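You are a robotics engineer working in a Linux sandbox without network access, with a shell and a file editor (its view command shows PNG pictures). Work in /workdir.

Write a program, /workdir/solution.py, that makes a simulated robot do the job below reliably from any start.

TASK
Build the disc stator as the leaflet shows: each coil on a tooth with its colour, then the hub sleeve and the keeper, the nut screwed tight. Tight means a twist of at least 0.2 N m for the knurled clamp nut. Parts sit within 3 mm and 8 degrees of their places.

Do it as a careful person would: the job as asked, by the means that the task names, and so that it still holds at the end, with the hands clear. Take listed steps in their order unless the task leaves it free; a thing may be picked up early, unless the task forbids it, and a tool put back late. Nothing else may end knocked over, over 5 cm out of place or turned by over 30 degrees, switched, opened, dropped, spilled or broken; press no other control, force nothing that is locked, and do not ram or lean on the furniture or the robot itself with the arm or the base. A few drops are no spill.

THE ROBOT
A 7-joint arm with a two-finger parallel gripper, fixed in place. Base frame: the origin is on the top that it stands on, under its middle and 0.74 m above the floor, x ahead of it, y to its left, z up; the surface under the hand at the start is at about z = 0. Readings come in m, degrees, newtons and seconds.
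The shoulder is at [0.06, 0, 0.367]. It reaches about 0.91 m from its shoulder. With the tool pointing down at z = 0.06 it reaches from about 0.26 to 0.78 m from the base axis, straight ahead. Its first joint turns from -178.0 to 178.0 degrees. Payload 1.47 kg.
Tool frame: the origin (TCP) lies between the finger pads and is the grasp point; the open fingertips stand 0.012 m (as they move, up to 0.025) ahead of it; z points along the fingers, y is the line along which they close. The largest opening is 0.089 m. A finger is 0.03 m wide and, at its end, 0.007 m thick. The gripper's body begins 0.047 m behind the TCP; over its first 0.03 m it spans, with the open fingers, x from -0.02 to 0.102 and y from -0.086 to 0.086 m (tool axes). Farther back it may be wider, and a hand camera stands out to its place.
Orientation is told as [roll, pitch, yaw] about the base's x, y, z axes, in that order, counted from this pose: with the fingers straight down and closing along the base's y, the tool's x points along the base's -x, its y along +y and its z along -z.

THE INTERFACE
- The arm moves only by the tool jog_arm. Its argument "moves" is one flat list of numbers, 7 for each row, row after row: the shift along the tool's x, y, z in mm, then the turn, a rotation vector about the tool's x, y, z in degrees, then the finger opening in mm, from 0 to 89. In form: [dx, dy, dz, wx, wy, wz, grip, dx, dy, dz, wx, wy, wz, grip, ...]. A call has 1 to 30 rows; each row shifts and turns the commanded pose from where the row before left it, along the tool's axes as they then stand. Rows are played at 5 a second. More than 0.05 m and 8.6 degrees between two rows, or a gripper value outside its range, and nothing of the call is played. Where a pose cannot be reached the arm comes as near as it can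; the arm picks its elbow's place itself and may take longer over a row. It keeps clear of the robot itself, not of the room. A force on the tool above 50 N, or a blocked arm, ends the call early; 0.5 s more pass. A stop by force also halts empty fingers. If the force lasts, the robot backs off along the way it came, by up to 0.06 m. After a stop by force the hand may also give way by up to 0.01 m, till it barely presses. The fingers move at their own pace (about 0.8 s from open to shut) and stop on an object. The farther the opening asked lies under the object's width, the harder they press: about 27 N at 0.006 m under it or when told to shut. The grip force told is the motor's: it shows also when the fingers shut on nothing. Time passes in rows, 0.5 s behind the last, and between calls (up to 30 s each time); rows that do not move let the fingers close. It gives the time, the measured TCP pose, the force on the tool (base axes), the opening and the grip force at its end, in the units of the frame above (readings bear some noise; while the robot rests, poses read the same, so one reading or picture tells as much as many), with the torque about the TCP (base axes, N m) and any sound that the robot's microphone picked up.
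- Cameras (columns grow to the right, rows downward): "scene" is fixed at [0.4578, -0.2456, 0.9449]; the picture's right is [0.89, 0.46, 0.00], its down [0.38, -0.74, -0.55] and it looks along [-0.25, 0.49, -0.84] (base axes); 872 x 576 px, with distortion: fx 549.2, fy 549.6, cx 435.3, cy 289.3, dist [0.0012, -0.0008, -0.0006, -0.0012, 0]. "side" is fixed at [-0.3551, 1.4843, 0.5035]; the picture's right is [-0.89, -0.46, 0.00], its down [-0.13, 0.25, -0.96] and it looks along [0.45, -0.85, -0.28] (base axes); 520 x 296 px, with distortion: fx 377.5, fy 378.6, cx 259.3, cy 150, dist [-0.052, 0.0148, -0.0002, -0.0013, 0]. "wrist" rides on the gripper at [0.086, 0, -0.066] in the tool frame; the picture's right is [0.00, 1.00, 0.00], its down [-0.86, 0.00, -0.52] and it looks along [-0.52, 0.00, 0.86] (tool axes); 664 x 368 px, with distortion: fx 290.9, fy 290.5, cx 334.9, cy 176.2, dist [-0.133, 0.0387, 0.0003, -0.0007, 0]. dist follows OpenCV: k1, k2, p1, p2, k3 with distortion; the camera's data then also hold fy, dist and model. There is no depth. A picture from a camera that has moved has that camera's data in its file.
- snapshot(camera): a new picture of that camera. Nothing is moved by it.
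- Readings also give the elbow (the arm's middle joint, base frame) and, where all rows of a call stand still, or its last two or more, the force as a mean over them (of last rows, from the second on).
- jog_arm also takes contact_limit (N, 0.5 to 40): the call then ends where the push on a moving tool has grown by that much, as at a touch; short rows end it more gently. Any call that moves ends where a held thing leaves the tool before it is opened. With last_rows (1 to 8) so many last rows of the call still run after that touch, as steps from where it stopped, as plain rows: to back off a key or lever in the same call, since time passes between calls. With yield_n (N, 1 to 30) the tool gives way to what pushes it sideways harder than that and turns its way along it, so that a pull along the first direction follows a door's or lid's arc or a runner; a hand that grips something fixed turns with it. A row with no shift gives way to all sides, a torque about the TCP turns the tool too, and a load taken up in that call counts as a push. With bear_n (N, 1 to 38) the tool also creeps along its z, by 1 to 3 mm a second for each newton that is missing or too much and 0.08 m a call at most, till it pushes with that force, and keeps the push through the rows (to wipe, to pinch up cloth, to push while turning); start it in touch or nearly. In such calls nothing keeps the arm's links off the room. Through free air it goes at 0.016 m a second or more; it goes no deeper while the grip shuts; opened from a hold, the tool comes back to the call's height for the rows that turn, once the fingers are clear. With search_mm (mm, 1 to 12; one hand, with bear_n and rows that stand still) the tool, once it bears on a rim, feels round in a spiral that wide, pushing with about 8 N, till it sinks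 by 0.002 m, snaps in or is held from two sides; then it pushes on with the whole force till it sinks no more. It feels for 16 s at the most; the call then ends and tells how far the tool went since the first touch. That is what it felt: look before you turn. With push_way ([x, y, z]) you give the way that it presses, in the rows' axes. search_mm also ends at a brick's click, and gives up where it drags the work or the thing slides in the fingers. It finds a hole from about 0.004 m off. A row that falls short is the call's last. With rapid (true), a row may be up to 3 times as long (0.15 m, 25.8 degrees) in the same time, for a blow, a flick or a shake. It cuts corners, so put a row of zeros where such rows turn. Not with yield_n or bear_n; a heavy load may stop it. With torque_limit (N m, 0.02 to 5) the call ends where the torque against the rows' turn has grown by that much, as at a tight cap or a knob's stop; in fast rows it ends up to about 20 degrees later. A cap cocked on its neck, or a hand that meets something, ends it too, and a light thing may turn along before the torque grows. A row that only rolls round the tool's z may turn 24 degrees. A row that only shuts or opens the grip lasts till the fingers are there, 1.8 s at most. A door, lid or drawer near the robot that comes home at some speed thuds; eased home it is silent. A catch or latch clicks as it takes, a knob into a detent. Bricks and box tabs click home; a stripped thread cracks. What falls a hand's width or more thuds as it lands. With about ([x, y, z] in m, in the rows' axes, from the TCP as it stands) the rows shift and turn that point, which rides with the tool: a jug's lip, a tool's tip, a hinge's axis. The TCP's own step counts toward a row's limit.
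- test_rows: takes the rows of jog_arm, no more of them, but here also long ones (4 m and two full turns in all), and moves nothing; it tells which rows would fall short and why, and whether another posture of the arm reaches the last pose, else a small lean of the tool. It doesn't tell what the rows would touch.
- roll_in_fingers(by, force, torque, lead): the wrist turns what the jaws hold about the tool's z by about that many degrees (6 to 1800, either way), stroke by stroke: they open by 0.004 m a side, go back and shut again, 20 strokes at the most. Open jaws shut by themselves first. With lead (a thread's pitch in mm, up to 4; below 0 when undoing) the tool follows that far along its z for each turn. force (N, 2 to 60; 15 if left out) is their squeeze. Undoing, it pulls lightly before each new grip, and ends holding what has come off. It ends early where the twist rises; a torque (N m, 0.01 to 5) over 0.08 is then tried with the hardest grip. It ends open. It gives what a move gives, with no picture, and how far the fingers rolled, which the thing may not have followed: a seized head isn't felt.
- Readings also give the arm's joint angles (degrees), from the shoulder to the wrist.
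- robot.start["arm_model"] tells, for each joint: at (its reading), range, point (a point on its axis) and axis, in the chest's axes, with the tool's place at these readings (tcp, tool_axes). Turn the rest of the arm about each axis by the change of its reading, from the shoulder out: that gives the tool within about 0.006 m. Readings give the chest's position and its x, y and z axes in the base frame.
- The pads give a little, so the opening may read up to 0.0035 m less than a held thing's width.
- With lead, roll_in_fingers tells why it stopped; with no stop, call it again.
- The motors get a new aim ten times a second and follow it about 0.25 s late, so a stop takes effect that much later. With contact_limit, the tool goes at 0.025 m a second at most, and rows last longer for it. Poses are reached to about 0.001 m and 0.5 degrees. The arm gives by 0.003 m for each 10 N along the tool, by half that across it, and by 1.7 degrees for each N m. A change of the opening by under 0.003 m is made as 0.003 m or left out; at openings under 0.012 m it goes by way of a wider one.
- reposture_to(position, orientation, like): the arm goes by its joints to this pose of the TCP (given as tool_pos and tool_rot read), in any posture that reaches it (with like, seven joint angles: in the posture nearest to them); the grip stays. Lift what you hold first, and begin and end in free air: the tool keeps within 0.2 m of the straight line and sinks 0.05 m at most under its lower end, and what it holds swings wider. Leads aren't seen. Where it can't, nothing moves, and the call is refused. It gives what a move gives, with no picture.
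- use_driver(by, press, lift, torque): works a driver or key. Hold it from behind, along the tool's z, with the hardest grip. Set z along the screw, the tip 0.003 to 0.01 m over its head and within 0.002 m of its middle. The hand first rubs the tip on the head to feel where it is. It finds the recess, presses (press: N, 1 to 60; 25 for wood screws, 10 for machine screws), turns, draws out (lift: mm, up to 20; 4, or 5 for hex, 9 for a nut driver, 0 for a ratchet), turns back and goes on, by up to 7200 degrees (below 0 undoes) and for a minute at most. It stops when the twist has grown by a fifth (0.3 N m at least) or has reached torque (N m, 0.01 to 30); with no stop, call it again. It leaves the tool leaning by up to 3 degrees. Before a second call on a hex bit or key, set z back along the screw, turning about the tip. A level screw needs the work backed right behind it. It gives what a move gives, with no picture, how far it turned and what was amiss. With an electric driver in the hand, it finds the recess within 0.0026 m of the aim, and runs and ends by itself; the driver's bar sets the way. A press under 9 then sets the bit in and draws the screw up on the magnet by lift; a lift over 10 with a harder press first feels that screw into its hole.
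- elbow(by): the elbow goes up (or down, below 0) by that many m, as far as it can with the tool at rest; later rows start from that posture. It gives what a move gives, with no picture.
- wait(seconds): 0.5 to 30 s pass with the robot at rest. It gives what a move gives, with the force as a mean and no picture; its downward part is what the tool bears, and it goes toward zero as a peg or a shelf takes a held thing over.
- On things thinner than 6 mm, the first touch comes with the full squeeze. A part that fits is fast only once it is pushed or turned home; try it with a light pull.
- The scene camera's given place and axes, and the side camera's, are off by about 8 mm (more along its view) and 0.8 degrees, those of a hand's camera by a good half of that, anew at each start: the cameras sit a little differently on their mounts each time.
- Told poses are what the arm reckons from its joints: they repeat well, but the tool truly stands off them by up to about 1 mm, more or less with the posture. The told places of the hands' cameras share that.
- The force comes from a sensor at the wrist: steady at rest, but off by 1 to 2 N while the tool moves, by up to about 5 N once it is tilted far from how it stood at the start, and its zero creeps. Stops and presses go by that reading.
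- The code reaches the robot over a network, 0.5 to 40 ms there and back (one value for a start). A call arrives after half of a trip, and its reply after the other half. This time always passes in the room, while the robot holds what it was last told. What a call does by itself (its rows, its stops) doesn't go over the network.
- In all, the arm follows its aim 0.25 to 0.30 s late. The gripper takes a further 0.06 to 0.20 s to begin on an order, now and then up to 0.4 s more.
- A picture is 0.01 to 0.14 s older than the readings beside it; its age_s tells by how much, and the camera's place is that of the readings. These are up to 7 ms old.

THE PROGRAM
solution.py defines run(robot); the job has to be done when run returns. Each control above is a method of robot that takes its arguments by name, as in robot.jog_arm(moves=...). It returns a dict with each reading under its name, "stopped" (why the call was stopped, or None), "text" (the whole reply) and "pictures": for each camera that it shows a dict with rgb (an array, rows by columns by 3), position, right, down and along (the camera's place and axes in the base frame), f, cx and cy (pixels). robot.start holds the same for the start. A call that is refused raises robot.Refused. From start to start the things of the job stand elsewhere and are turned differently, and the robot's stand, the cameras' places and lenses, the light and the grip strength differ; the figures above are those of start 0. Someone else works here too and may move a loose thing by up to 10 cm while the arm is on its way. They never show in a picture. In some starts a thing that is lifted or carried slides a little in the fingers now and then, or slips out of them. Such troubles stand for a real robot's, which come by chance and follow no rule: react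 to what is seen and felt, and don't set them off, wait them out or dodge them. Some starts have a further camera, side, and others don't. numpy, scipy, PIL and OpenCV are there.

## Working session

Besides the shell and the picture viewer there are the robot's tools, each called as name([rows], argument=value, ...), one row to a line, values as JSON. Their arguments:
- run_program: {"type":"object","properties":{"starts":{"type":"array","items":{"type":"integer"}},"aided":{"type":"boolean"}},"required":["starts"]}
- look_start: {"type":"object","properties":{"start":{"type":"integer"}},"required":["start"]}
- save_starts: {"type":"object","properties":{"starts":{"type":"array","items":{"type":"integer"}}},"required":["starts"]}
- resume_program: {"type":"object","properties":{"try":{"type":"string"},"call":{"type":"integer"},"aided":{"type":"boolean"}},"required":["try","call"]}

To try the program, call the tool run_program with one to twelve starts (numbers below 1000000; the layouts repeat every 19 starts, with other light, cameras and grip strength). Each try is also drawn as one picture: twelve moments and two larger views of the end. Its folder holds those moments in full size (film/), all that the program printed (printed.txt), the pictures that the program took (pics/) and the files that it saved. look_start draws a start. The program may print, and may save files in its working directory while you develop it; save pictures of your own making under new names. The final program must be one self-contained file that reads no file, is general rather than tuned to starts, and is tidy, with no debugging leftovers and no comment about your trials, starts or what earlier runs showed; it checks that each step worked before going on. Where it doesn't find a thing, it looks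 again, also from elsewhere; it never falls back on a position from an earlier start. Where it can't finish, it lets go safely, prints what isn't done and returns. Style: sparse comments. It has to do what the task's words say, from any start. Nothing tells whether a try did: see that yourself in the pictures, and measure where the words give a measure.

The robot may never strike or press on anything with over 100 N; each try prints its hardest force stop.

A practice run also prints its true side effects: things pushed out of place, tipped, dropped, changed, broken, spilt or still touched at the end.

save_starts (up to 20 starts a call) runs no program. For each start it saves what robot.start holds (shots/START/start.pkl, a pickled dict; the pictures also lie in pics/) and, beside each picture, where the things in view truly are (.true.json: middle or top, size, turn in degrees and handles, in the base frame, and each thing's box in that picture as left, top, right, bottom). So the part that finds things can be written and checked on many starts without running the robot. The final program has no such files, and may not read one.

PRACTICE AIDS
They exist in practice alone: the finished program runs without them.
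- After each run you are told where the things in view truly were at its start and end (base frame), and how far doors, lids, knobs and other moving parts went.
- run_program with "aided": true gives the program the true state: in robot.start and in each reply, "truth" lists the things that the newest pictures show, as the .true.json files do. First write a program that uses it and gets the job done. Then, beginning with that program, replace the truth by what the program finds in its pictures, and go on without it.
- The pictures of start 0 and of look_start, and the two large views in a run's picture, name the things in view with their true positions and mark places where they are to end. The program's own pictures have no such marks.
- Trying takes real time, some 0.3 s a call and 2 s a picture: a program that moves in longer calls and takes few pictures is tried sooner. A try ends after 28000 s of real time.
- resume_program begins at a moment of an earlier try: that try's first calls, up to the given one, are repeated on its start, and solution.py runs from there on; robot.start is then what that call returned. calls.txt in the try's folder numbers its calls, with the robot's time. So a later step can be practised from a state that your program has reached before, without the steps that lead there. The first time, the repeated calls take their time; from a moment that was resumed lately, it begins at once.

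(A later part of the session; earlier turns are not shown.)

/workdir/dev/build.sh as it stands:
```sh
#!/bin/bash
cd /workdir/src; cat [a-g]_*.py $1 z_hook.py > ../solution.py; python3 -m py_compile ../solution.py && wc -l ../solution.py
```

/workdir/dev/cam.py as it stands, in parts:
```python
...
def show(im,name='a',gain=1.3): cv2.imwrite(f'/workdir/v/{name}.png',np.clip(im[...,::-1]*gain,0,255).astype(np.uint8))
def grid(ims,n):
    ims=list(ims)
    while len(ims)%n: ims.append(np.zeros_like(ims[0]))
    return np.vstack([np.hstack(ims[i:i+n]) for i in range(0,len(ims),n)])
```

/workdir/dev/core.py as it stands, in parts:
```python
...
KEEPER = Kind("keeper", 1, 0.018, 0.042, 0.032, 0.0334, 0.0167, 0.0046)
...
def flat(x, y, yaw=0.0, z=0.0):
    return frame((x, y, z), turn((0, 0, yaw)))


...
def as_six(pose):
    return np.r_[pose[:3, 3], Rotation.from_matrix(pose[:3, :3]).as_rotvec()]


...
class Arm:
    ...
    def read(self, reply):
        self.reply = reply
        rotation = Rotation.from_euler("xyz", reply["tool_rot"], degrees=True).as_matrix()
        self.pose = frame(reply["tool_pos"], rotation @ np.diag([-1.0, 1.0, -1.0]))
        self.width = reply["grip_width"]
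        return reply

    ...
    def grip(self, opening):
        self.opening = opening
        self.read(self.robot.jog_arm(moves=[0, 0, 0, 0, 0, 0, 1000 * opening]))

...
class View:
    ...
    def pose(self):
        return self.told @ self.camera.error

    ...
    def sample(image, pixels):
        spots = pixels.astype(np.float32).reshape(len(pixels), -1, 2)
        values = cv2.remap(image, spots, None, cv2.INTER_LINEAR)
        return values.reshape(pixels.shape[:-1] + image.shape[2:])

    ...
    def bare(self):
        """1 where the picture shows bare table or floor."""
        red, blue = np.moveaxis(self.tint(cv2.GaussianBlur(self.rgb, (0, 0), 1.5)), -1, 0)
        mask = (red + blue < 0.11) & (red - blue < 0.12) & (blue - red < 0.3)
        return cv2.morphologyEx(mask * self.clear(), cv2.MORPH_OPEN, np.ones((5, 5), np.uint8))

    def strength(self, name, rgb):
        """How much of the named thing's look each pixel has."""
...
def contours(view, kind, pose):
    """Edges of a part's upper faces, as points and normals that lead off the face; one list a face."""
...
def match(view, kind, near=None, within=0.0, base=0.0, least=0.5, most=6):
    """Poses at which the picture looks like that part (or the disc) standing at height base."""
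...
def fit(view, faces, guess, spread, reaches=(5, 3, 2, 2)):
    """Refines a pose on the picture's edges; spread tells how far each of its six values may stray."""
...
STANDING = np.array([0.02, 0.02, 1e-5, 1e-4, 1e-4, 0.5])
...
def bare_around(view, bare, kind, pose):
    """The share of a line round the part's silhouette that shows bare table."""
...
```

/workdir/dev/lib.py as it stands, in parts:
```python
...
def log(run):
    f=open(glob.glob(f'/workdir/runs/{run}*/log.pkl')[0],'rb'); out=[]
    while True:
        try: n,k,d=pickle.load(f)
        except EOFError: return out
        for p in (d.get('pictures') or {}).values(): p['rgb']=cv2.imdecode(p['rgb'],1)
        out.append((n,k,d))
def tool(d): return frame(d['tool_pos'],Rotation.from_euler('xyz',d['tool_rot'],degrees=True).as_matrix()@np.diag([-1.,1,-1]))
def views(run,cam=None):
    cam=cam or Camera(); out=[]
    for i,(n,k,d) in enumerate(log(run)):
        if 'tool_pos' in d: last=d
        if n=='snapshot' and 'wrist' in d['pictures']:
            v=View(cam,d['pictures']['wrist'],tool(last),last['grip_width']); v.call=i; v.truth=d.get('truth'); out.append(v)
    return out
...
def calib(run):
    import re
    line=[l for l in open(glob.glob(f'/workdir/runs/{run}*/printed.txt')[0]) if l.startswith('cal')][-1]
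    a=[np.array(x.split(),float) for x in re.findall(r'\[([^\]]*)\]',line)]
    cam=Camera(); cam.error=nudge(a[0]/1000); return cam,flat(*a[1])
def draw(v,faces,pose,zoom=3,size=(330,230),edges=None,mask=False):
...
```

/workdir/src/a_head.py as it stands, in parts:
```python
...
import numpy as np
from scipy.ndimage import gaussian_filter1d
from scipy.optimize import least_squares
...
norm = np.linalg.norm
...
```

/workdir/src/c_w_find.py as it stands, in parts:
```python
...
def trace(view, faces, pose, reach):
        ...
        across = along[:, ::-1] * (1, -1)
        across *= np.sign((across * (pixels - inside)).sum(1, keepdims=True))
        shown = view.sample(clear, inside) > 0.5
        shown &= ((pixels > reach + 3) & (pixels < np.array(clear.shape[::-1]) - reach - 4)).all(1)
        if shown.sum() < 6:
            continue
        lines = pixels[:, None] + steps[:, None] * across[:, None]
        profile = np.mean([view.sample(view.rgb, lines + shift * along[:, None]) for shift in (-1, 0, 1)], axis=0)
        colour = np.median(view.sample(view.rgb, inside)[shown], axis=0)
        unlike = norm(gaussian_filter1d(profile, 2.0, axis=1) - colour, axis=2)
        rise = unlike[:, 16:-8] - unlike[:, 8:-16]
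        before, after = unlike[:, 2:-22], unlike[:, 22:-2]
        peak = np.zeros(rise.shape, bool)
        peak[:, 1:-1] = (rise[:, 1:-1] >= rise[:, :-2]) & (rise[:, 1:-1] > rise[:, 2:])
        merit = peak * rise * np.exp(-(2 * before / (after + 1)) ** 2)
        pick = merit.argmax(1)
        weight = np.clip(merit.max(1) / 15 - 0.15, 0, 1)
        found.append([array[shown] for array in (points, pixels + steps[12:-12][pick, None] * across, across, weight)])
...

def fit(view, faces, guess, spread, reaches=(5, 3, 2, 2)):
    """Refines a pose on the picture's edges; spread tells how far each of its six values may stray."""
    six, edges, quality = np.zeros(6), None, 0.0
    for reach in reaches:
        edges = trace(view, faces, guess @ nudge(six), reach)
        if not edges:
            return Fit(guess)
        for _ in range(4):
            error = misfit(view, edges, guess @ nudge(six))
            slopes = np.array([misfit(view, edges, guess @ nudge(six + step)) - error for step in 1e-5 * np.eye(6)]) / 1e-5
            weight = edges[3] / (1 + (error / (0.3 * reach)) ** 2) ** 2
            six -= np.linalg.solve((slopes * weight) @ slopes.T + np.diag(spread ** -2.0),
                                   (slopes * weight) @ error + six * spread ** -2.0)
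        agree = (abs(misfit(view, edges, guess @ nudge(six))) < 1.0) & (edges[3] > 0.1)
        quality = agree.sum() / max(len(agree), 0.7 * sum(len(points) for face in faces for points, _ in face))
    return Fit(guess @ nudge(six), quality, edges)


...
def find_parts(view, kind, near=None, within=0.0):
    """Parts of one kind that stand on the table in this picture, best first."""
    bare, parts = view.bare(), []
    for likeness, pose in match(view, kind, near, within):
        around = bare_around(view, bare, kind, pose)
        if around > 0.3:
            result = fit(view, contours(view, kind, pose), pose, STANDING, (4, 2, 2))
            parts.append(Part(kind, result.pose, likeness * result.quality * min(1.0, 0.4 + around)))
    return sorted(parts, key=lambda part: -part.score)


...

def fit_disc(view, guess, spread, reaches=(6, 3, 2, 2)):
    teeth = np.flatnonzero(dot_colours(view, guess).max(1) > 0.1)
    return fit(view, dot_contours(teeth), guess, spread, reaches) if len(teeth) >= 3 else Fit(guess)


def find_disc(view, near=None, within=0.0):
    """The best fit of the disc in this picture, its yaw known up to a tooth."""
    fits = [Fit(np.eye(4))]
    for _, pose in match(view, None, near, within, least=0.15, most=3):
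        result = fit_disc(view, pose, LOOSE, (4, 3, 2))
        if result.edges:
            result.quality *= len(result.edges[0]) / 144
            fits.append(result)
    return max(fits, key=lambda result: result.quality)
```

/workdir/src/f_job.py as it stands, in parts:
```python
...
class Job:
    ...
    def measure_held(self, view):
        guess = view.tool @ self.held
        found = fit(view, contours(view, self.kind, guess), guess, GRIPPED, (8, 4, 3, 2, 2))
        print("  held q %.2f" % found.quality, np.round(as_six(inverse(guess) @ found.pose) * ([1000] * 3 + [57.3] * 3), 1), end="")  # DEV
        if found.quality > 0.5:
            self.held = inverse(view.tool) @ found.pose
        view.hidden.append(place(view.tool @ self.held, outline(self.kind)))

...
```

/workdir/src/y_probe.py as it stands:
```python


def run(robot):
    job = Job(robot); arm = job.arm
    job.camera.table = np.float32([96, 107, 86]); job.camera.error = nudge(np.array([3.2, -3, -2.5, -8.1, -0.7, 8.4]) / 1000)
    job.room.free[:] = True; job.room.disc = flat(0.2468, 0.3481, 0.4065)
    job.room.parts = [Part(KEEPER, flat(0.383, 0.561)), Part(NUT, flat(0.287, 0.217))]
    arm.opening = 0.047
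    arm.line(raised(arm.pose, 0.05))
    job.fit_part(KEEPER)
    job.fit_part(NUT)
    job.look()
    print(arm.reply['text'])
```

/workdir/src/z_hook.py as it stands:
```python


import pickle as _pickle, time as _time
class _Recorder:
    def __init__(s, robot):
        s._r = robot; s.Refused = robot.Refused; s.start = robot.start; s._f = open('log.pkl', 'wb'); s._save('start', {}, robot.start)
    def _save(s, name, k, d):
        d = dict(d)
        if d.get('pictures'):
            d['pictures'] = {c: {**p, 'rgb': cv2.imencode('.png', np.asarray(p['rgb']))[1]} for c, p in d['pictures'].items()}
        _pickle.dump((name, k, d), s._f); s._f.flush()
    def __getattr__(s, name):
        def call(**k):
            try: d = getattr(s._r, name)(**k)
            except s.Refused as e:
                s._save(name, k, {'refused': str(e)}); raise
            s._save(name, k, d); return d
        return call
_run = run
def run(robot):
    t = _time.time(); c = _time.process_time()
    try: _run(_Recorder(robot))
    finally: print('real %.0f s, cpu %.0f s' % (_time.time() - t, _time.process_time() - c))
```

View /workdir/v/a.png

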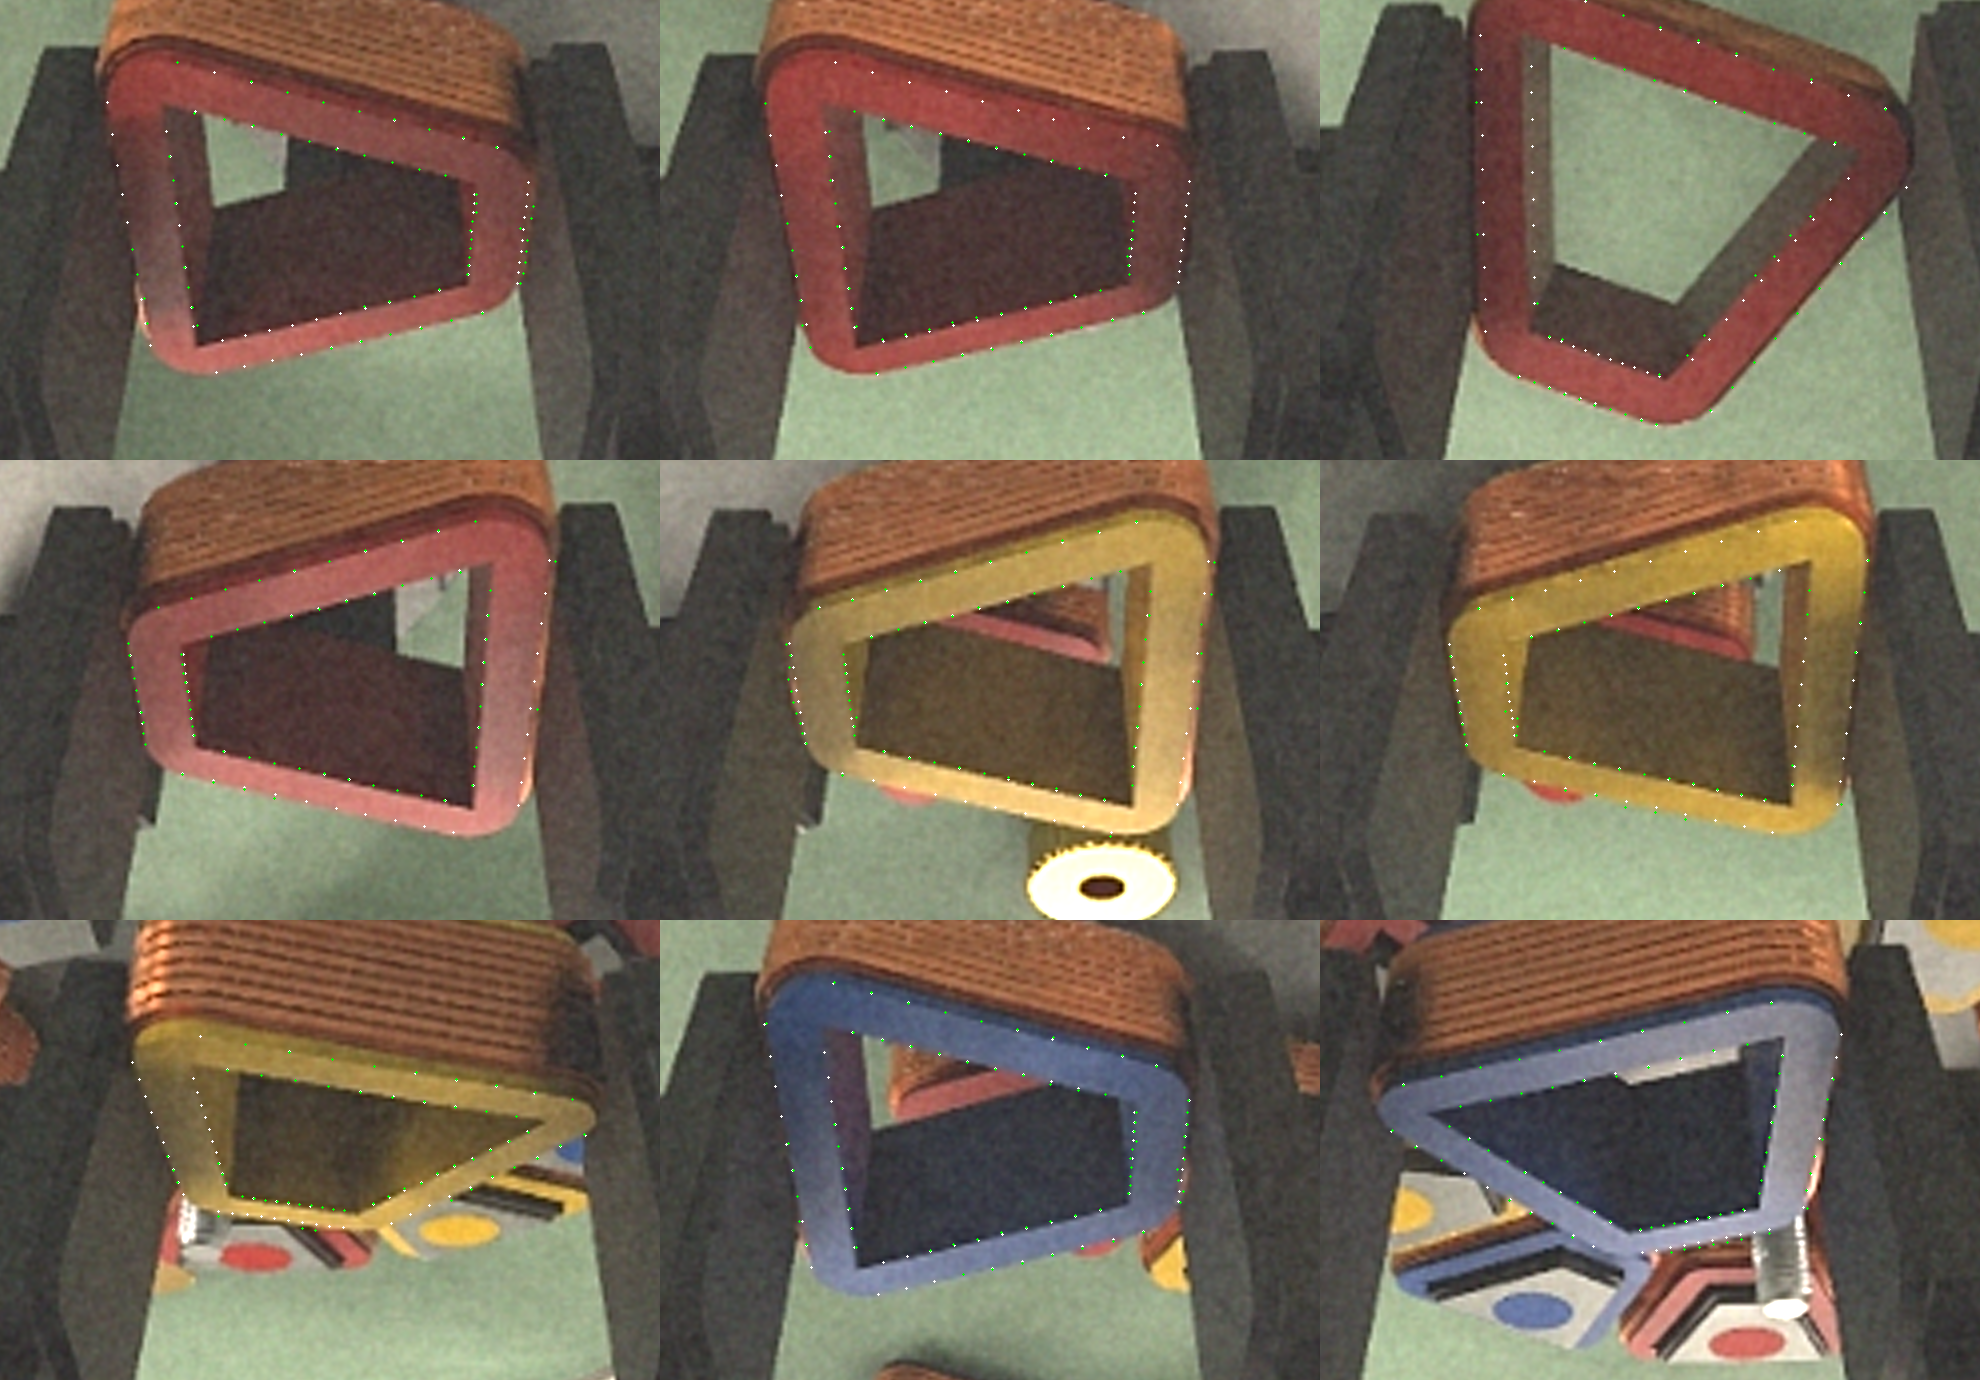

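resume_program(try="runs/010_start0", call=241, aided=true)

```text
start 0: the program crashed; ended at 268 s after 7 calls; force stops 0; side effects: none; picture: runs/011_start0/film.png
truly, at the start (base frame, m): toothed stator disc middle [0.246, 0.348, 0.029], turned -87.0 degrees; red coil middle [0.39, 0.32, 0.01], turned 77.0 degrees; yellow coil middle [0.205, 0.095, 0.01], turned -10.0 degrees; blue coil middle [0.349, 0.689, 0.01], turned -115.0 degrees; red coil middle [0.413, -0.057, 0.01], turned 116.0 degrees; yellow coil middle [0.398, 0.43, 0.01], turned -74.0 degrees; blue coil middle [0.301, -0.082, 0.01], turned 164.0 degrees; red coil middle [0.477, 0.669, 0.01], turned 13.0 degrees; yellow coil middle [0.2, 0.56, 0.01], turned 26.0 degrees; blue coil middle [0.089, 0.255, 0.01], turned 131.0 degrees; hub sleeve middle [0.43, 0.033, 0.01], turned -113.0 degrees; coil keeper middle [0.383, 0.561, 0.009], turned -57.0 degrees; knurled clamp nut middle [0.287, 0.217, 0.008], turned 84.0 degrees
truly, at the end (base frame, m): toothed stator disc middle [0.246, 0.348, 0.029], turned -87.0 degrees; red coil middle [0.188, 0.346, 0.022], turned -177.0 degrees; yellow coil middle [0.233, 0.406, 0.022], turned 103.0 degrees; blue coil middle [0.239, 0.29, 0.022], turned -97.0 degrees; red coil middle [0.273, 0.4, 0.022], turned 63.0 degrees; yellow coil middle [0.303, 0.332, 0.022], turned -17.0 degrees; blue coil middle [0.199, 0.384, 0.022], turned 143.0 degrees; red coil middle [0.279, 0.299, 0.022], turned -57.0 degrees; yellow coil middle [0.204, 0.307, 0.022], turned -136.0 degrees; blue coil middle [0.3, 0.372, 0.022], turned 23.0 degrees; hub sleeve middle [0.247, 0.349, 0.022], turned -45.0 degrees; coil keeper middle [0.383, 0.561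, 0.009], turned -57.0 degrees; knurled clamp nut middle [0.287, 0.217, 0.008], turned 84.0 degrees; leaflet middle [0.578, 0.27, 0.133], turned -90.0 degrees; small square core middle [0.295, 0.933, 0.013], turned -80.0 degrees; small bore guide middle [0.218, 0.91, 0.022], turned -90.0 degrees
real 4 s, cpu 0 s
Traceback (most recent call last):
  File "solution.py", line 1223, in run
    try: _run(_Recorder(robot))
         ~~~~^^^^^^^^^^^^^^^^^^
  File "solution.py", line 1198, in run
    job.fit_part(KEEPER)
    ~~~~~~~~~~~~^^^^^^^^
  File "solution.py", line 1166, in fit_part
    self.pick(part, grasp, opening)
    ~~~~~~~~~^^^^^^^^^^^^^^^^^^^^^^
  File "solution.py", line 1049, in pick
    self.find_again(part, self.look())
    ~~~~~~~~~~~~~~~^^^^^^^^^^^^^^^^^^^
  File "solution.py", line 1083, in find_again
    raise Trouble(f"the {part.kind.name} part has gone")
<run_path>.Trouble: the keeper part has gone
```

```bash
cd /workdir/dev; cat > u4.py <<'EOF'
from lib import *
cam,disc=calib('010'); cam.table=np.float32([96,107,86]); V=views('011',cam); v=V[-1]; near=flat(0.383,0.561)
print(len(V),v.tool[:3,3]); ims=[v.rgb, np.dstack([v.strength('keeper',cv2.GaussianBlur(v.rgb,(0,0),.8))*300]*3)]
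for l,p in match(v,KEEPER,near,0.012,least=0.1)[:1]:
    f=fit(v,contours(v,KEEPER,p),p,STANDING,(4,2,2)); print(l,bare_around(v,v.bare(),KEEPER,p),f.quality,as_six(f.pose))
    ims.append(draw(v,contours(v,KEEPER,p),f.pose,2.5,(332,184),edges=f.edges,mask=True))
show(grid(ims,3),gain=1.6)
EOF
python3 u4.py
```

```text
2 [0.3829 0.5602 0.0297]
0.7510352 1.0 0.11428571428571428 [ 3.84083724e-01  5.61142012e-01  2.34592598e-08 -3.93538297e-08
 -1.18757186e-07  2.41843399e-02]
```

View /workdir/v/a.png

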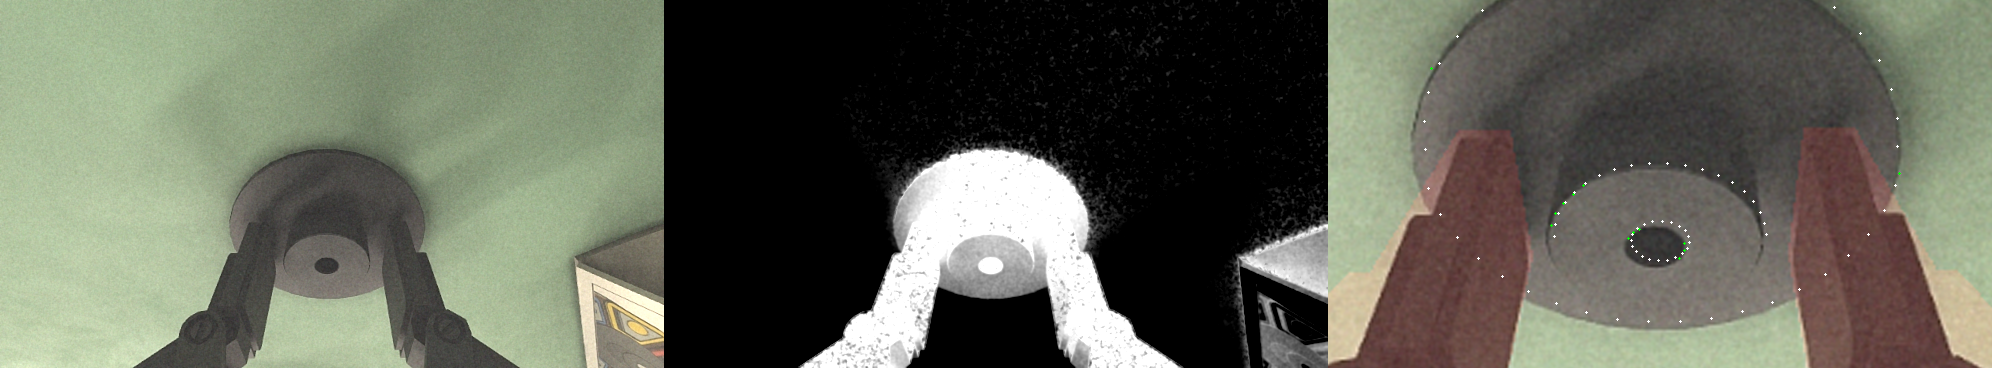

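```bash
cd /workdir/src
python3 - <<'EOF'
s=open('c_w_find.py').read()
s=s.replace("""        colour = np.median(view.sample(view.rgb, inside)[shown], axis=0)
""","""        colours = view.sample(view.rgb, inside)
        colour = np.median(colours[shown], axis=0) if reach > 3 else median_filter(colours, (3, 1))[:, None]
""")
s=s.replace('''def fit(view, faces, guess, spread, reaches=(5, 3, 2, 2)):''','''def fit(view, faces, guess, spread, slack=0.003):''')
s=s.replace('''    for reach in reaches:
        edges = trace''','''    widest = max(4.0, slack * view.focal[0] / norm(view.pose[:3, 3] - guess[:3, 3]))
    for reach in [*np.round(np.geomspace(widest, 2, 3 + int(widest / 5))), 2]:
        edges = trace''')
s=s.replace("STANDING, (4, 2, 2))","STANDING)").replace("def fit_disc(view, guess, spread, reaches=(6, 3, 2, 2)):","def fit_disc(view, guess, spread):").replace("guess, spread, reaches)","guess, spread)").replace("LOOSE, (4, 3, 2))","LOOSE)")
open('c_w_find.py','w').write(s)
s=open('f_job.py').read()
s=s.replace("GRIPPED, (8, 4, 3, 2, 2))","GRIPPED)")
open('f_job.py','w').write(s)
EOF
sed -i 's/import gaussian_filter1d/import gaussian_filter1d, median_filter/' a_head.py
../dev/build.sh y_probe.py; cd ../dev; sed -i 's/,STANDING,(4,2,2))/,STANDING)/' u4.py; python3 u4.py; python3 u3.py
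```

```text
1226 ../solution.py
2 [0.3829 0.5602 0.0297]
0.7510352 1.0 0.6231884057971014 [ 3.82789972e-01  5.60562238e-01  1.77118127e-08 -3.98532098e-07
  9.67605573e-08  1.30894251e-01]
29.687417030334473 62
red 67 [0.47 0.57 0.69 0.85] FP [0.26 0.27 0.27 0.3  0.34]
yellow 76 [0.48 0.63 0.81 0.86] FP []
blue 71 [0.52 0.6  0.76 0.87] FP []
sleeve 23 [0.66 0.76 0.84 0.92] FP [0.41 0.47 0.47 0.57 0.58]
keeper 15 [0.   0.66 0.91 0.95] FP [0.34 0.35 0.36 0.38 0.4 ]
nut 32 [0.62 0.68 0.76 0.85] FP [0.34 0.35 0.36 0.39 0.41]
disc 39 [0.48 0.72 0.94 0.99] FP [0.   0.16 0.17 0.24 0.4 ]
```

resume_program(try="runs/010_start0", call=241, aided=true)

```text
start 0: the program crashed; ended at 305 s after 55 calls; force stops 0; side effects: ds nut is still touched; picture: runs/012_start0/film.png
truly, at the start (base frame, m): toothed stator disc middle [0.246, 0.348, 0.029], turned -87.0 degrees; red coil middle [0.39, 0.32, 0.01], turned 77.0 degrees; yellow coil middle [0.205, 0.095, 0.01], turned -10.0 degrees; blue coil middle [0.349, 0.689, 0.01], turned -115.0 degrees; red coil middle [0.413, -0.057, 0.01], turned 116.0 degrees; yellow coil middle [0.398, 0.43, 0.01], turned -74.0 degrees; blue coil middle [0.301, -0.082, 0.01], turned 164.0 degrees; red coil middle [0.477, 0.669, 0.01], turned 13.0 degrees; yellow coil middle [0.2, 0.56, 0.01], turned 26.0 degrees; blue coil middle [0.089, 0.255, 0.01], turned 131.0 degrees; hub sleeve middle [0.43, 0.033, 0.01], turned -113.0 degrees; coil keeper middle [0.383, 0.561, 0.009], turned -57.0 degrees; knurled clamp nut middle [0.287, 0.217, 0.008], turned 84.0 degrees
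truly, at the end (base frame, m): toothed stator disc middle [0.247, 0.348, 0.029], turned -87.0 degrees; red coil middle [0.188, 0.346, 0.022], turned -177.0 degrees; yellow coil middle [0.233, 0.406, 0.022], turned 103.0 degrees; blue coil middle [0.24, 0.29, 0.022], turned -97.0 degrees; red coil middle [0.274, 0.401, 0.022], turned 63.0 degrees; yellow coil middle [0.303, 0.332, 0.022], turned -17.0 degrees; blue coil middle [0.199, 0.384, 0.022], turned 143.0 degrees; red coil middle [0.28, 0.299, 0.022], turned -57.0 degrees; yellow coil middle [0.204, 0.308, 0.022], turned -136.0 degrees; blue coil middle [0.3, 0.372, 0.022], turned 23.0 degrees; hub sleeve middle [0.247, 0.349, 0.022], turned -45.0 degrees; coil keeper middle [0.247, 0.349, 0.041], turned -51.0 degrees; knurled clamp nut middle [0.244, 0.343, 0.073], turned 94.0 degrees; leaflet middle [0.578, 0.27, 0.133], turned -90.0 degrees
 pick keeper [0.383 0.561] 0 w 0.0339 J7 2.7 t 269.3
  held q 0.77 [ 0.3  0.1  0.4 -0.3  0.3  2.4] disc q 1.00 [-0.1 -0.2  0.3 -0. ]
  in h 1.2 [0.4 0.7] [-0.1, 0.5, 0.1] True
  seated q 0.60 [-0.   0.4  0.4 -0.8  0.9 -0. ]
 pick nut [0.287 0.216] 0 w 0.028 J7 -13.8 t 285.4
  held q 0.85 [ 0.9  0.8  0.5 -0.4  0.1 -1.6] disc q 1.00 [ 0.1 -0.3 -0.   0.2]
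  in h 8.0 [-0.3 -0.2] [0.1, 0.7, 0.8] True
  held q 0.23 [ 0.8  1.1 -0.1 -0.  -0.   0. ] disc q 1.00 [-0.2  0.2 -0.1 -0.2]
  in h 12.4 [-0.3 -1. ] [-2.2, -1.7, 1.2] True
  held q 0.28 [-0.6 -1.3 -0.1  0.1 -0.1  0. ] disc q 1.00 [ 0.4  0.1  0.  -0. ]
  in h 13.1 [-0.3 -0.7] [-2.2, -0.7, 1.7] True
  held q 0.24 [-1.3 -1.   0.   0.1 -0.  -0. ] disc q 1.00 [ 0.1 -0.1  0.   0. ]
  in h 13.9 [-0.  -0.4] [2.7, -0.3, 0.5] True
  held q 0.25 [ 0.2 -0.9 -0.2  0.1 -0.1  0.2] disc q 1.00 [ 0.4  0.3  0.2 -0. ]
  in h 13.7 [0.3 0.3] [-0.4, 0.2, 0.1] True
  held q 0.80 [ 1.8  3.9 -0.8 -0.1 -0.   6.7] disc q 1.00 [-0.9 -0.7 -0.  -0. ]
  in h 13.5 [-0.6 -1.1] [0.0, 0.3, -0.4] True
real 60 s, cpu 1 s
Traceback (most recent call last):
  File "solution.py", line 1225, in run
    try: _run(_Recorder(robot))
         ~~~~^^^^^^^^^^^^^^^^^^
  File "solution.py", line 1201, in run
    job.fit_part(NUT)
    ~~~~~~~~~~~~^^^^^
  File "solution.py", line 1172, in fit_part
    self.insert(grasp, slot)
    ~~~~~~~~~~~^^^^^^^^^^^^^
  File "solution.py", line 1127, in insert
    raise Trouble(f"the {kind.name} part does not go on")
<run_path>.Trouble: the nut part does not go on
```

```bash
cd /workdir/dev; cat > sh.py <<'EOF'
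from lib import *
run=sys.argv[1]; n=int(sys.argv[2]); V=views(run); ims=[]
sel=eval('V[%s]'%sys.argv[3]) if ':' in sys.argv[3] else [min(V,key=lambda v:abs(v.call-int(k))) for k in sys.argv[3].split(',')]
crop=len(sys.argv)>4
for v in sel:
    im=cv2.resize(v.rgb[150:350,215:455],None,fx=2,fy=2,interpolation=cv2.INTER_CUBIC) if crop else v.rgb.copy()
    cv2.putText(im,'%d z%.3f'%(v.call,v.tool[2,3]),(5,15),0,0.5,(255,255,255)); ims.append(im)
show(grid(ims,n),gain=1.4)
EOF
cat > ls.py <<'EOF'
from lib import *
L=log(sys.argv[1]); a,b=int(sys.argv[2]),int(sys.argv[3])
for i,(n,k,d) in list(enumerate(L))[a:b]:
    if 'tool_pos' in d: print(i,n[:4],{x:y for x,y in k.items() if x!='moves'} or '',d['tool_pos'],d['tool_rot'],'F',d['ft_force'],'M',d['moment'][2],'w',d['grip_width'],(d['stopped'] or '')[:int(sys.argv[4]) if len(sys.argv)>4 else 20],np.round(d['joint angles']).astype(int)[[2,4,5,6]])
    elif n=='snapshot': print(i,'snap',[(t['centre'],t['yaw'],t['tilt']) for t in d.get('truth',[]) if len(sys.argv)>5 and sys.argv[5] in t['name']])
    else: print(i,n,str(d.get('would fall short',d.get('refused','')))[:200])
EOF
python3 sh.py 012 4 -8: c; python3 ls.py 012 22 42 20 nut
```

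```text
22 jog_  [0.2873, 0.2174, 0.0599] [0.0, -0.1, -120.1] F [0.0, 0.5, 0.5] M 0.0 w 0.0416  [  1  -3   7 -14]
23 snap [([0.287, 0.217, 0.008], 84.0, 0)]
24 jog_  [0.2872, 0.2159, 0.0546] [0.0, 0.0, -120.1] F [-0.1, 0.6, 0.3] M 0.0 w 0.0416  [  1  -3   5 -14]
25 jog_ {'contact_limit': 6} [0.2869, 0.2162, 0.0296] [0.0, -0.1, -119.6] F [0.1, 0.7, -0.1] M 0.0 w 0.0416  [  0  -4   0 -14]
26 snap [([0.287, 0.217, 0.008], 84.0, 0)]
27 jog_  [0.2869, 0.2161, 0.0297] [0.0, -0.1, -119.6] F [0.2, 0.8, 0.2] M 0.0 w 0.028  [  0  -4   0 -14]
28 jog_  [0.2872, 0.2164, 0.0599] [0.0, -0.1, -119.6] F [0.0, 0.8, -0.4] M 0.0 w 0.028  [  2  -4   7 -14]
29 test_rows 
30 jog_  [0.2336, 0.2613, 0.1102] [0.0, -0.1, -119.6] F [0.1, 0.8, -0.2] M -0.01 w 0.028  [ 7  0 18 -4]
31 jog_  [0.2474, 0.3485, 0.0994] [0.0, -0.3, -111.5] F [-0.2, 0.5, -0.6] M 0.01 w 0.028  [ 9 -6 22 -2]
32 snap [([0.248, 0.349, 0.077], 93.0, 0)]
33 jog_  [0.2461, 0.3465, 0.0924] [-0.1, 0.5, -109.9] F [0.0, 0.9, -0.2] M -0.01 w 0.028  [ 9 -7 19 -3]
34 jog_ {'contact_limit': 5} [0.2459, 0.3464, 0.0871] [0.0, 0.5, -109.4] F [0.1, 0.7, 0.8] M -0.01 w 0.028 stopped in row 3: th [ 9 -7 18 -3]
35 jog_  [0.2459, 0.3467, 0.0992] [-0.4, 0.1, -109.4] F [-0.4, 0.2, -1.1] M -0.01 w 0.028  [10 -6 21 -5]
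36 snap [([0.246, 0.349, 0.073], 96.0, 0)]
37 jog_  [0.2459, 0.3458, 0.0915] [-0.2, 0.2, -110.0] F [-1.0, -1.0, -0.6] M -0.01 w 0.028  [ 9 -7 19 -3]
38 jog_ {'contact_limit': 5} [0.2458, 0.3458, 0.0915] [-0.1, 0.3, -109.9] F [-2.2, -1.7, 1.2] M -0.02 w 0.028 stopped in row 2: th [ 9 -7 19 -3]
39 jog_  [0.2465, 0.3487, 0.0994] [-0.1, 0.5, -109.9] F [-0.1, 0.3, -0.6] M 0.0 w 0.0275  [10 -6 20 -4]
40 snap [([0.248, 0.351, 0.073], 98.0, 1)]
41 jog_  [0.2461, 0.3464, 0.0922] [-0.1, 0.4, -109.7] F [-3.3, 1.3, 0.5] M -0.02 w 0.028  [ 9 -7 19 -4]
```

View /workdir/v/a.png

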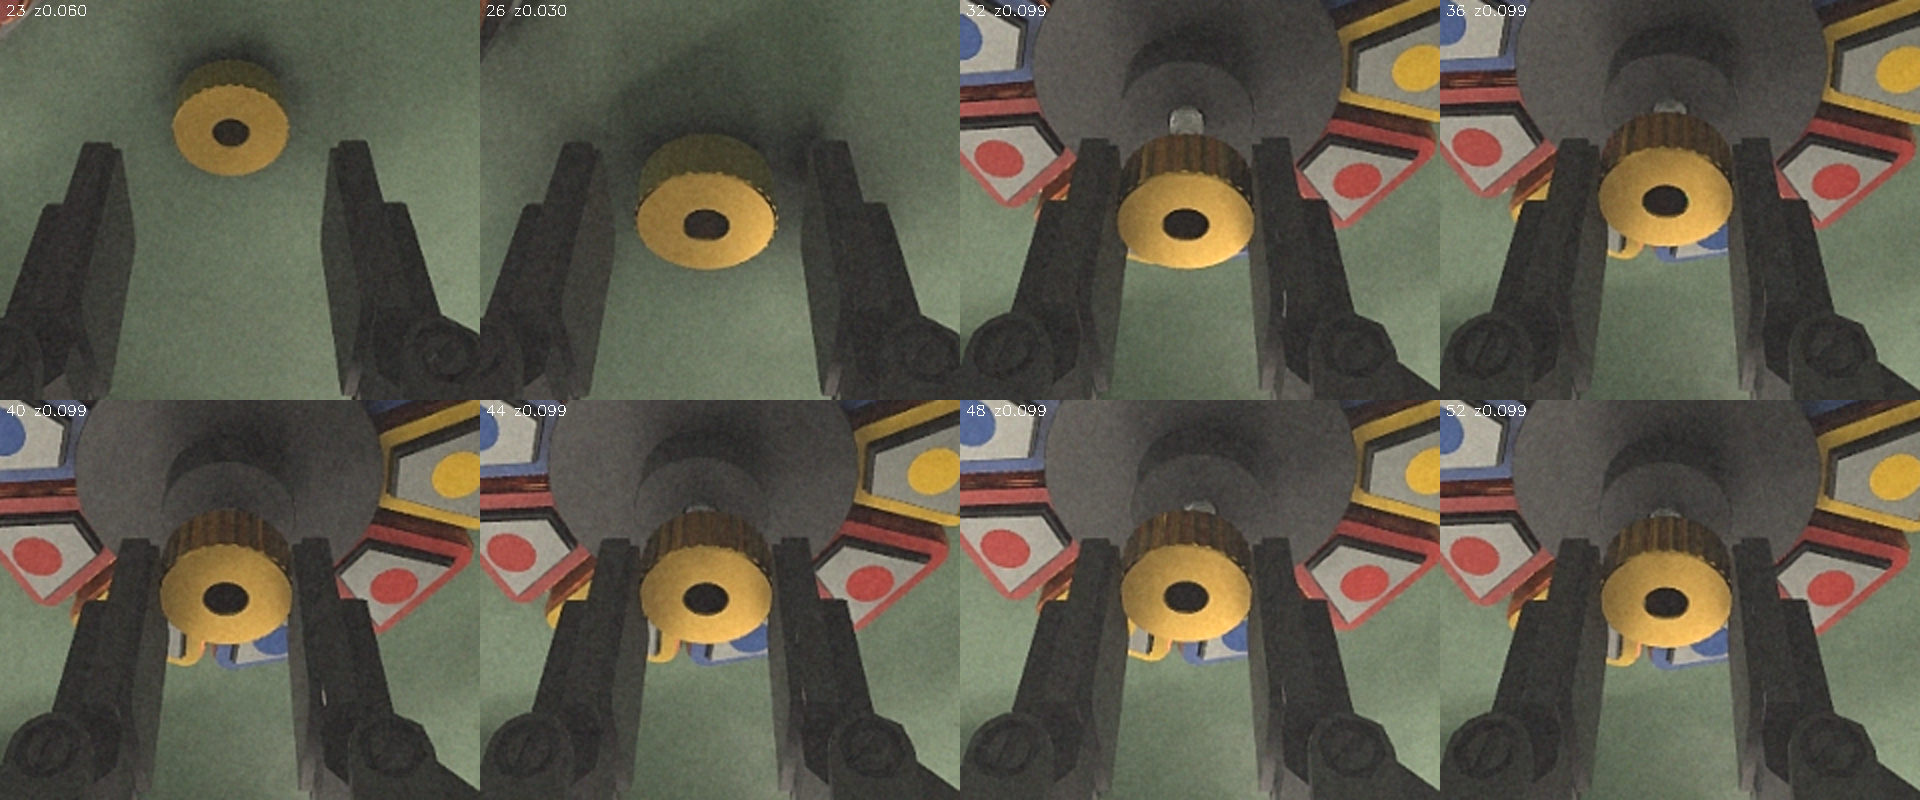

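```bash
cd /workdir/src; sed -n '1,2p;274,277p' ../runs/012_start0/calls.txt; cat > y_probe.py <<'EOF'


def run(robot):
    arm = Arm(robot)
    def tr():
        d = robot.snapshot(camera='wrist')
        print('   ', [(t['name'][:5], t['centre'], t['yaw'], t['tilt']) for t in d['truth'] if 'nut' in t['name'] or 'disc' in t['name']])
    print(arm.reply['tool_pos'], arm.reply['joint angles'][6])
    for i in range(7):
        d = arm.read(robot.roll_in_fingers(by=540, lead=1.25, torque=0.3))
        print(d['time_s'], d['tool_pos'], d['tool_rot'], d['ft_force'], d['moment'], d['grip_width'], d.get('fingers rolled'), d.get('strokes'), d['stopped'])
        tr()
        if d['stopped']: break
    print(d['text'][-900:])
EOF
../dev/build.sh y_probe.py
```

```text
1 1.4 s jog_arm
2 3.1 s jog_arm
274 289.8 s jog_arm
275 290.9 s jog_arm
276 291.7 s jog_arm
277 291.7 s snapshot
1227 ../solution.py
```

resume_program(try="runs/012_start0", call=275, aided=true)

```text
start 0: the program ran to its end; ended at 441 s after 8 calls; force stops 0; side effects: none; picture: runs/013_start0/film.png
truly, at the start (base frame, m): toothed stator disc middle [0.246, 0.348, 0.029], turned -87.0 degrees; red coil middle [0.39, 0.32, 0.01], turned 77.0 degrees; yellow coil middle [0.205, 0.095, 0.01], turned -10.0 degrees; blue coil middle [0.349, 0.689, 0.01], turned -115.0 degrees; red coil middle [0.413, -0.057, 0.01], turned 116.0 degrees; yellow coil middle [0.398, 0.43, 0.01], turned -74.0 degrees; blue coil middle [0.301, -0.082, 0.01], turned 164.0 degrees; red coil middle [0.477, 0.669, 0.01], turned 13.0 degrees; yellow coil middle [0.2, 0.56, 0.01], turned 26.0 degrees; blue coil middle [0.089, 0.255, 0.01], turned 131.0 degrees; hub sleeve middle [0.43, 0.033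, 0.01], turned -113.0 degrees; coil keeper middle [0.383, 0.561, 0.009], turned -57.0 degrees; knurled clamp nut middle [0.287, 0.217, 0.008], turned 84.0 degrees
truly, at the end (base frame, m): toothed stator disc middle [0.246, 0.348, 0.029], turned -87.0 degrees; red coil middle [0.188, 0.345, 0.022], turned -177.0 degrees; yellow coil middle [0.233, 0.406, 0.022], turned 103.0 degrees; blue coil middle [0.239, 0.29, 0.022], turned -97.0 degrees; red coil middle [0.273, 0.4, 0.022], turned 63.0 degrees; yellow coil middle [0.303, 0.332, 0.022], turned -17.0 degrees; blue coil middle [0.199, 0.384, 0.022], turned 143.0 degrees; red coil middle [0.279, 0.299, 0.022], turned -57.0 degrees; yellow coil middle [0.204, 0.307, 0.022], turned -136.0 degrees; blue coil middle [0.3, 0.372, 0.022], turned 23.0 degrees; hub sleeve middle [0.247, 0.349, 0.022], turned -45.0 degrees; coil keeper middle [0.247, 0.349, 0.041], turned -51.0 degrees; knurled clamp nut middle [0.246, 0.348, 0.058], turned -135.0 degrees; leaflet middle [0.578, 0.27, 0.133], turned -90.0 degrees
[0.246, 0.3464, 0.0871] -3.4
320.9 [0.2463, 0.3483, 0.0856] [-0.1, -0.6, 70.6] [0.5, 0.8, 0.4] [-0.12, 0.07, -0.01] 0.0416 540.0 4 None
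    [('tooth', [0.246, 0.348, 0.029], -87.0, 0), ('knurl', [0.246, 0.348, 0.063], -84.0, 0)]
358.8 [0.2459, 0.3476, 0.0832] [-0.6, -1.0, 70.3] [0.6, 0.7, -0.1] [-0.1, 0.1, -0.01] 0.0416 540.0 4 None
    [('tooth', [0.246, 0.348, 0.029], -87.0, 0), ('knurl', [0.246, 0.348, 0.062], 97.0, 0)]
396.8 [0.2459, 0.3478, 0.0816] [-0.5, -0.8, 70.0] [0.3, 0.7, 0.3] [-0.1, 0.06, -0.01] 0.0416 540.0 4 None
    [('tooth', [0.246, 0.348, 0.029], -87.0, 0), ('knurl', [0.246, 0.348, 0.06], -80.0, 0)]
441.3 [0.2464, 0.3484, 0.0793] [0.2, 0.7, -126.5] [0.2, 0.6, 0.2] [-0.09, 0.04, -0.01] 0.0419 422.0 5 the twist at the wrist rose to the torque asked for
    [('tooth', [0.246, 0.348, 0.029], -87.0, 0), ('knurl', [0.246, 0.348, 0.058], -135.0, 0)]
time_s: 441.3
tool_pos: [0.2464, 0.3484, 0.0793]
tool_rot: [0.2, 0.7, -126.5]
ft_force: [0.2, 0.6, 0.2]
mean force: [0.16, 0.86, 0.15]
moment: [-0.09, 0.04, -0.01]
grip_width: 0.0419
grip_force: 0.1
joint angles: [55.6, 18.1, 5.3, 144.6, -6.7, 16.8, 13.6]
elbow: [0.1359, 0.1189, 0.6288]
chest position: [0.0, 0.0001, 0.367]
chest axes: [[1.0, 0.0, 0.0], [0.0, 1.0, 0.0], [0.0, 0.0, 1.0]]
fingers rolled: 422.0
strokes: 5
stopped: the twist at the wrist rose to the torque asked for
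real 195 s, cpu 0 s
```

```bash
cd /workdir/src; tail -2 ../runs/013_start0/calls.txt; cat > y_probe.py <<'EOF'


def run(robot):
    arm = Arm(robot)
    def tr():
        d = robot.snapshot(camera='wrist')
        return [(t['centre'][2], t['yaw']) for t in d['truth'] if 'nut' in t['name'] or 'disc' in t['name']]
    arm.grip(0.015)
    print(arm.reply['moment'], tr())
    for sign, n in ((-1, 7), (1, 16)):
        for i in range(n):
            d = arm.read(robot.jog_arm(moves=[0, 0, 0, 0, 0, sign * (0.7 if sign < 0 else 3), 15, 0,0,0,0,0,0,15]))
            print(d['tool_rot'][2], d['moment'][2], tr())
EOF
../dev/build.sh y_probe.py
```

```text
282 441.3 s roll_in_fingers
283 441.3 s snapshot
1226 ../solution.py
```

resume_program(try="runs/013_start0", call=283, aided=true)

```text
start 0: the program ran to its end; ended at 466 s after 48 calls; force stops 0; side effects: ds nut is still touched; picture: runs/014_start0/film.png
truly, at the start (base frame, m): toothed stator disc middle [0.246, 0.348, 0.029], turned -87.0 degrees; red coil middle [0.39, 0.32, 0.01], turned 77.0 degrees; yellow coil middle [0.205, 0.095, 0.01], turned -10.0 degrees; blue coil middle [0.349, 0.689, 0.01], turned -115.0 degrees; red coil middle [0.413, -0.057, 0.01], turned 116.0 degrees; yellow coil middle [0.398, 0.43, 0.01], turned -74.0 degrees; blue coil middle [0.301, -0.082, 0.01], turned 164.0 degrees; red coil middle [0.477, 0.669, 0.01], turned 13.0 degrees; yellow coil middle [0.2, 0.56, 0.01], turned 26.0 degrees; blue coil middle [0.089, 0.255, 0.01], turned 131.0 degrees; hub sleeve middle [0.43, 0.033, 0.01], turned -113.0 degrees; coil keeper middle [0.383, 0.561, 0.009], turned -57.0 degrees; knurled clamp nut middle [0.287, 0.217, 0.008], turned 84.0 degrees
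truly, at the end (base frame, m): toothed stator disc middle [0.246, 0.348, 0.029], turned -87.0 degrees; red coil middle [0.188, 0.345, 0.022], turned -177.0 degrees; yellow coil middle [0.233, 0.406, 0.022], turned 103.0 degrees; blue coil middle [0.239, 0.29, 0.022], turned -97.0 degrees; red coil middle [0.273, 0.4, 0.022], turned 63.0 degrees; yellow coil middle [0.303, 0.332, 0.022], turned -17.0 degrees; blue coil middle [0.199, 0.384, 0.022], turned 143.0 degrees; red coil middle [0.279, 0.299, 0.022], turned -57.0 degrees; yellow coil middle [0.204, 0.307, 0.022], turned -136.0 degrees; blue coil middle [0.3, 0.372, 0.022], turned 23.0 degrees; coil keeper middle [0.247, 0.349, 0.041], turned -51.0 degrees; knurled clamp nut middle [0.246, 0.348, 0.058], turned -136.0 degrees; leaflet middle [0.578, 0.27, 0.133], turned -90.0 degrees
[-0.15, 0.04, 0.05] [(0.029, -87.0), (0.058, -135.0)]
-126.1 -0.04 [(0.029, -87.0), (0.058, -135.0)]
-125.1 -0.1 [(0.029, -87.0), (0.058, -135.0)]
-124.8 -0.04 [(0.029, -87.0), (0.058, -135.0)]
-123.8 -0.13 [(0.029, -87.0), (0.058, -135.0)]
-123.4 -0.14 [(0.029, -87.0), (0.058, -135.0)]
-122.5 -0.13 [(0.029, -87.0), (0.058, -135.0)]
-122.0 -0.13 [(0.029, -87.0), (0.058, -135.0)]
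-124.1 0.24 [(0.029, -87.0), (0.058, -135.0)]
-127.0 0.24 [(0.029, -87.0), (0.058, -135.0)]
-130.2 0.23 [(0.029, -87.0), (0.058, -135.0)]
-133.2 0.21 [(0.029, -87.0), (0.058, -135.0)]
-136.4 0.07 [(0.029, -87.0), (0.058, -135.0)]
-139.4 0.05 [(0.029, -87.0), (0.058, -135.0)]
-142.5 -0.01 [(0.029, -87.0), (0.058, -135.0)]
-145.4 0.11 [(0.029, -87.0), (0.058, -135.0)]
-148.3 0.17 [(0.029, -87.0), (0.058, -136.0)]
-151.1 0.23 [(0.029, -87.0), (0.058, -136.0)]
-154.2 0.15 [(0.029, -87.0), (0.058, -136.0)]
-157.3 0.17 [(0.029, -87.0), (0.058, -136.0)]
-160.2 0.13 [(0.029, -87.0), (0.058, -136.0)]
-163.4 0.09 [(0.029, -87.0), (0.058, -136.0)]
-166.5 0.09 [(0.029, -87.0), (0.058, -136.0)]
-169.2 0.2 [(0.029, -87.0), (0.058, -136.0)]
real 66 s, cpu 0 s
```

```bash
cd /workdir/src; cat > y_probe.py <<'EOF'


def run(robot):
    arm = Arm(robot)
    def tr():
        d = robot.snapshot(camera='wrist')
        return [(t['centre'][2], t['yaw']) for t in d['truth'] if 'nut' in t['name'] or 'disc' in t['name']]
    for by, tq in ((-20, 0.2), (-20, 0.26), (40, 0.3), (40, 0.35), (40, 0.4), (40, 0.5), (40, 0.65), (40, 0.9)):
        d = arm.read(robot.roll_in_fingers(by=by, torque=tq, force=60 if by < 0 else 15))
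        print(by, tq, d['time_s'], d['tool_pos'], d.get('fingers rolled'), d.get('strokes'), d['stopped'], tr(), [k for k in d if 'sound' in k or 'heard' in k])
EOF
../dev/build.sh y_probe.py
```

```text
1223 ../solution.py
```

resume_program(try="runs/013_start0", call=283, aided=true)

```text
start 0: the program ran to its end; ended at 512 s after 16 calls; force stops 0; side effects: none; picture: runs/015_start0/film.png
truly, at the start (base frame, m): toothed stator disc middle [0.246, 0.348, 0.029], turned -87.0 degrees; red coil middle [0.39, 0.32, 0.01], turned 77.0 degrees; yellow coil middle [0.205, 0.095, 0.01], turned -10.0 degrees; blue coil middle [0.349, 0.689, 0.01], turned -115.0 degrees; red coil middle [0.413, -0.057, 0.01], turned 116.0 degrees; yellow coil middle [0.398, 0.43, 0.01], turned -74.0 degrees; blue coil middle [0.301, -0.082, 0.01], turned 164.0 degrees; red coil middle [0.477, 0.669, 0.01], turned 13.0 degrees; yellow coil middle [0.2, 0.56, 0.01], turned 26.0 degrees; blue coil middle [0.089, 0.255, 0.01], turned 131.0 degrees; hub sleeve middle [0.43, 0.033, 0.01], turned -113.0 degrees; coil keeper middle [0.383, 0.561, 0.009], turned -57.0 degrees; knurled clamp nut middle [0.287, 0.217, 0.008], turned 84.0 degrees
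truly, at the end (base frame, m): toothed stator disc middle [0.246, 0.348, 0.029], turned -87.0 degrees; red coil middle [0.188, 0.345, 0.022], turned -177.0 degrees; yellow coil middle [0.233, 0.406, 0.022], turned 103.0 degrees; blue coil middle [0.239, 0.29, 0.022], turned -97.0 degrees; red coil middle [0.273, 0.4, 0.022], turned 63.0 degrees; yellow coil middle [0.303, 0.332, 0.022], turned -17.0 degrees; blue coil middle [0.199, 0.384, 0.022], turned 143.0 degrees; red coil middle [0.279, 0.299, 0.022], turned -57.0 degrees; yellow coil middle [0.204, 0.307, 0.022], turned -136.0 degrees; blue coil middle [0.3, 0.372, 0.022], turned 23.0 degrees; coil keeper middle [0.247, 0.349, 0.041], turned -51.0 degrees; knurled clamp nut middle [0.246, 0.348, 0.058], turned -136.0 degrees; leaflet middle [0.578, 0.27, 0.133], turned -90.0 degrees
-20 0.2 454.4 [0.2467, 0.3484, 0.0793] -1.0 2 the twist at the wrist rose to the torque asked for [(0.029, -87.0), (0.058, -131.0)] []
-20 0.26 460.2 [0.2466, 0.3485, 0.0793] -20.0 1 None [(0.029, -87.0), (0.058, -112.0)] []
40 0.3 473.9 [0.2465, 0.3485, 0.0791] 40.0 2 None [(0.029, -87.0), (0.058, -134.0)] []
40 0.35 480.9 [0.2466, 0.348, 0.079] 40.0 1 None [(0.029, -87.0), (0.058, -135.0)] []
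40 0.4 487.7 [0.2465, 0.348, 0.079] 40.0 1 None [(0.029, -87.0), (0.058, -135.0)] []
40 0.5 493.6 [0.2464, 0.3484, 0.0802] 40.0 1 None [(0.029, -87.0), (0.058, -136.0)] []
40 0.65 499.5 [0.2464, 0.3481, 0.0801] 40.0 1 None [(0.029, -87.0), (0.058, -136.0)] []
40 0.9 511.8 [0.2463, 0.348, 0.0799] 40.0 1 None [(0.029, -87.0), (0.058, -136.0)] []
real 89 s, cpu 0 s
```

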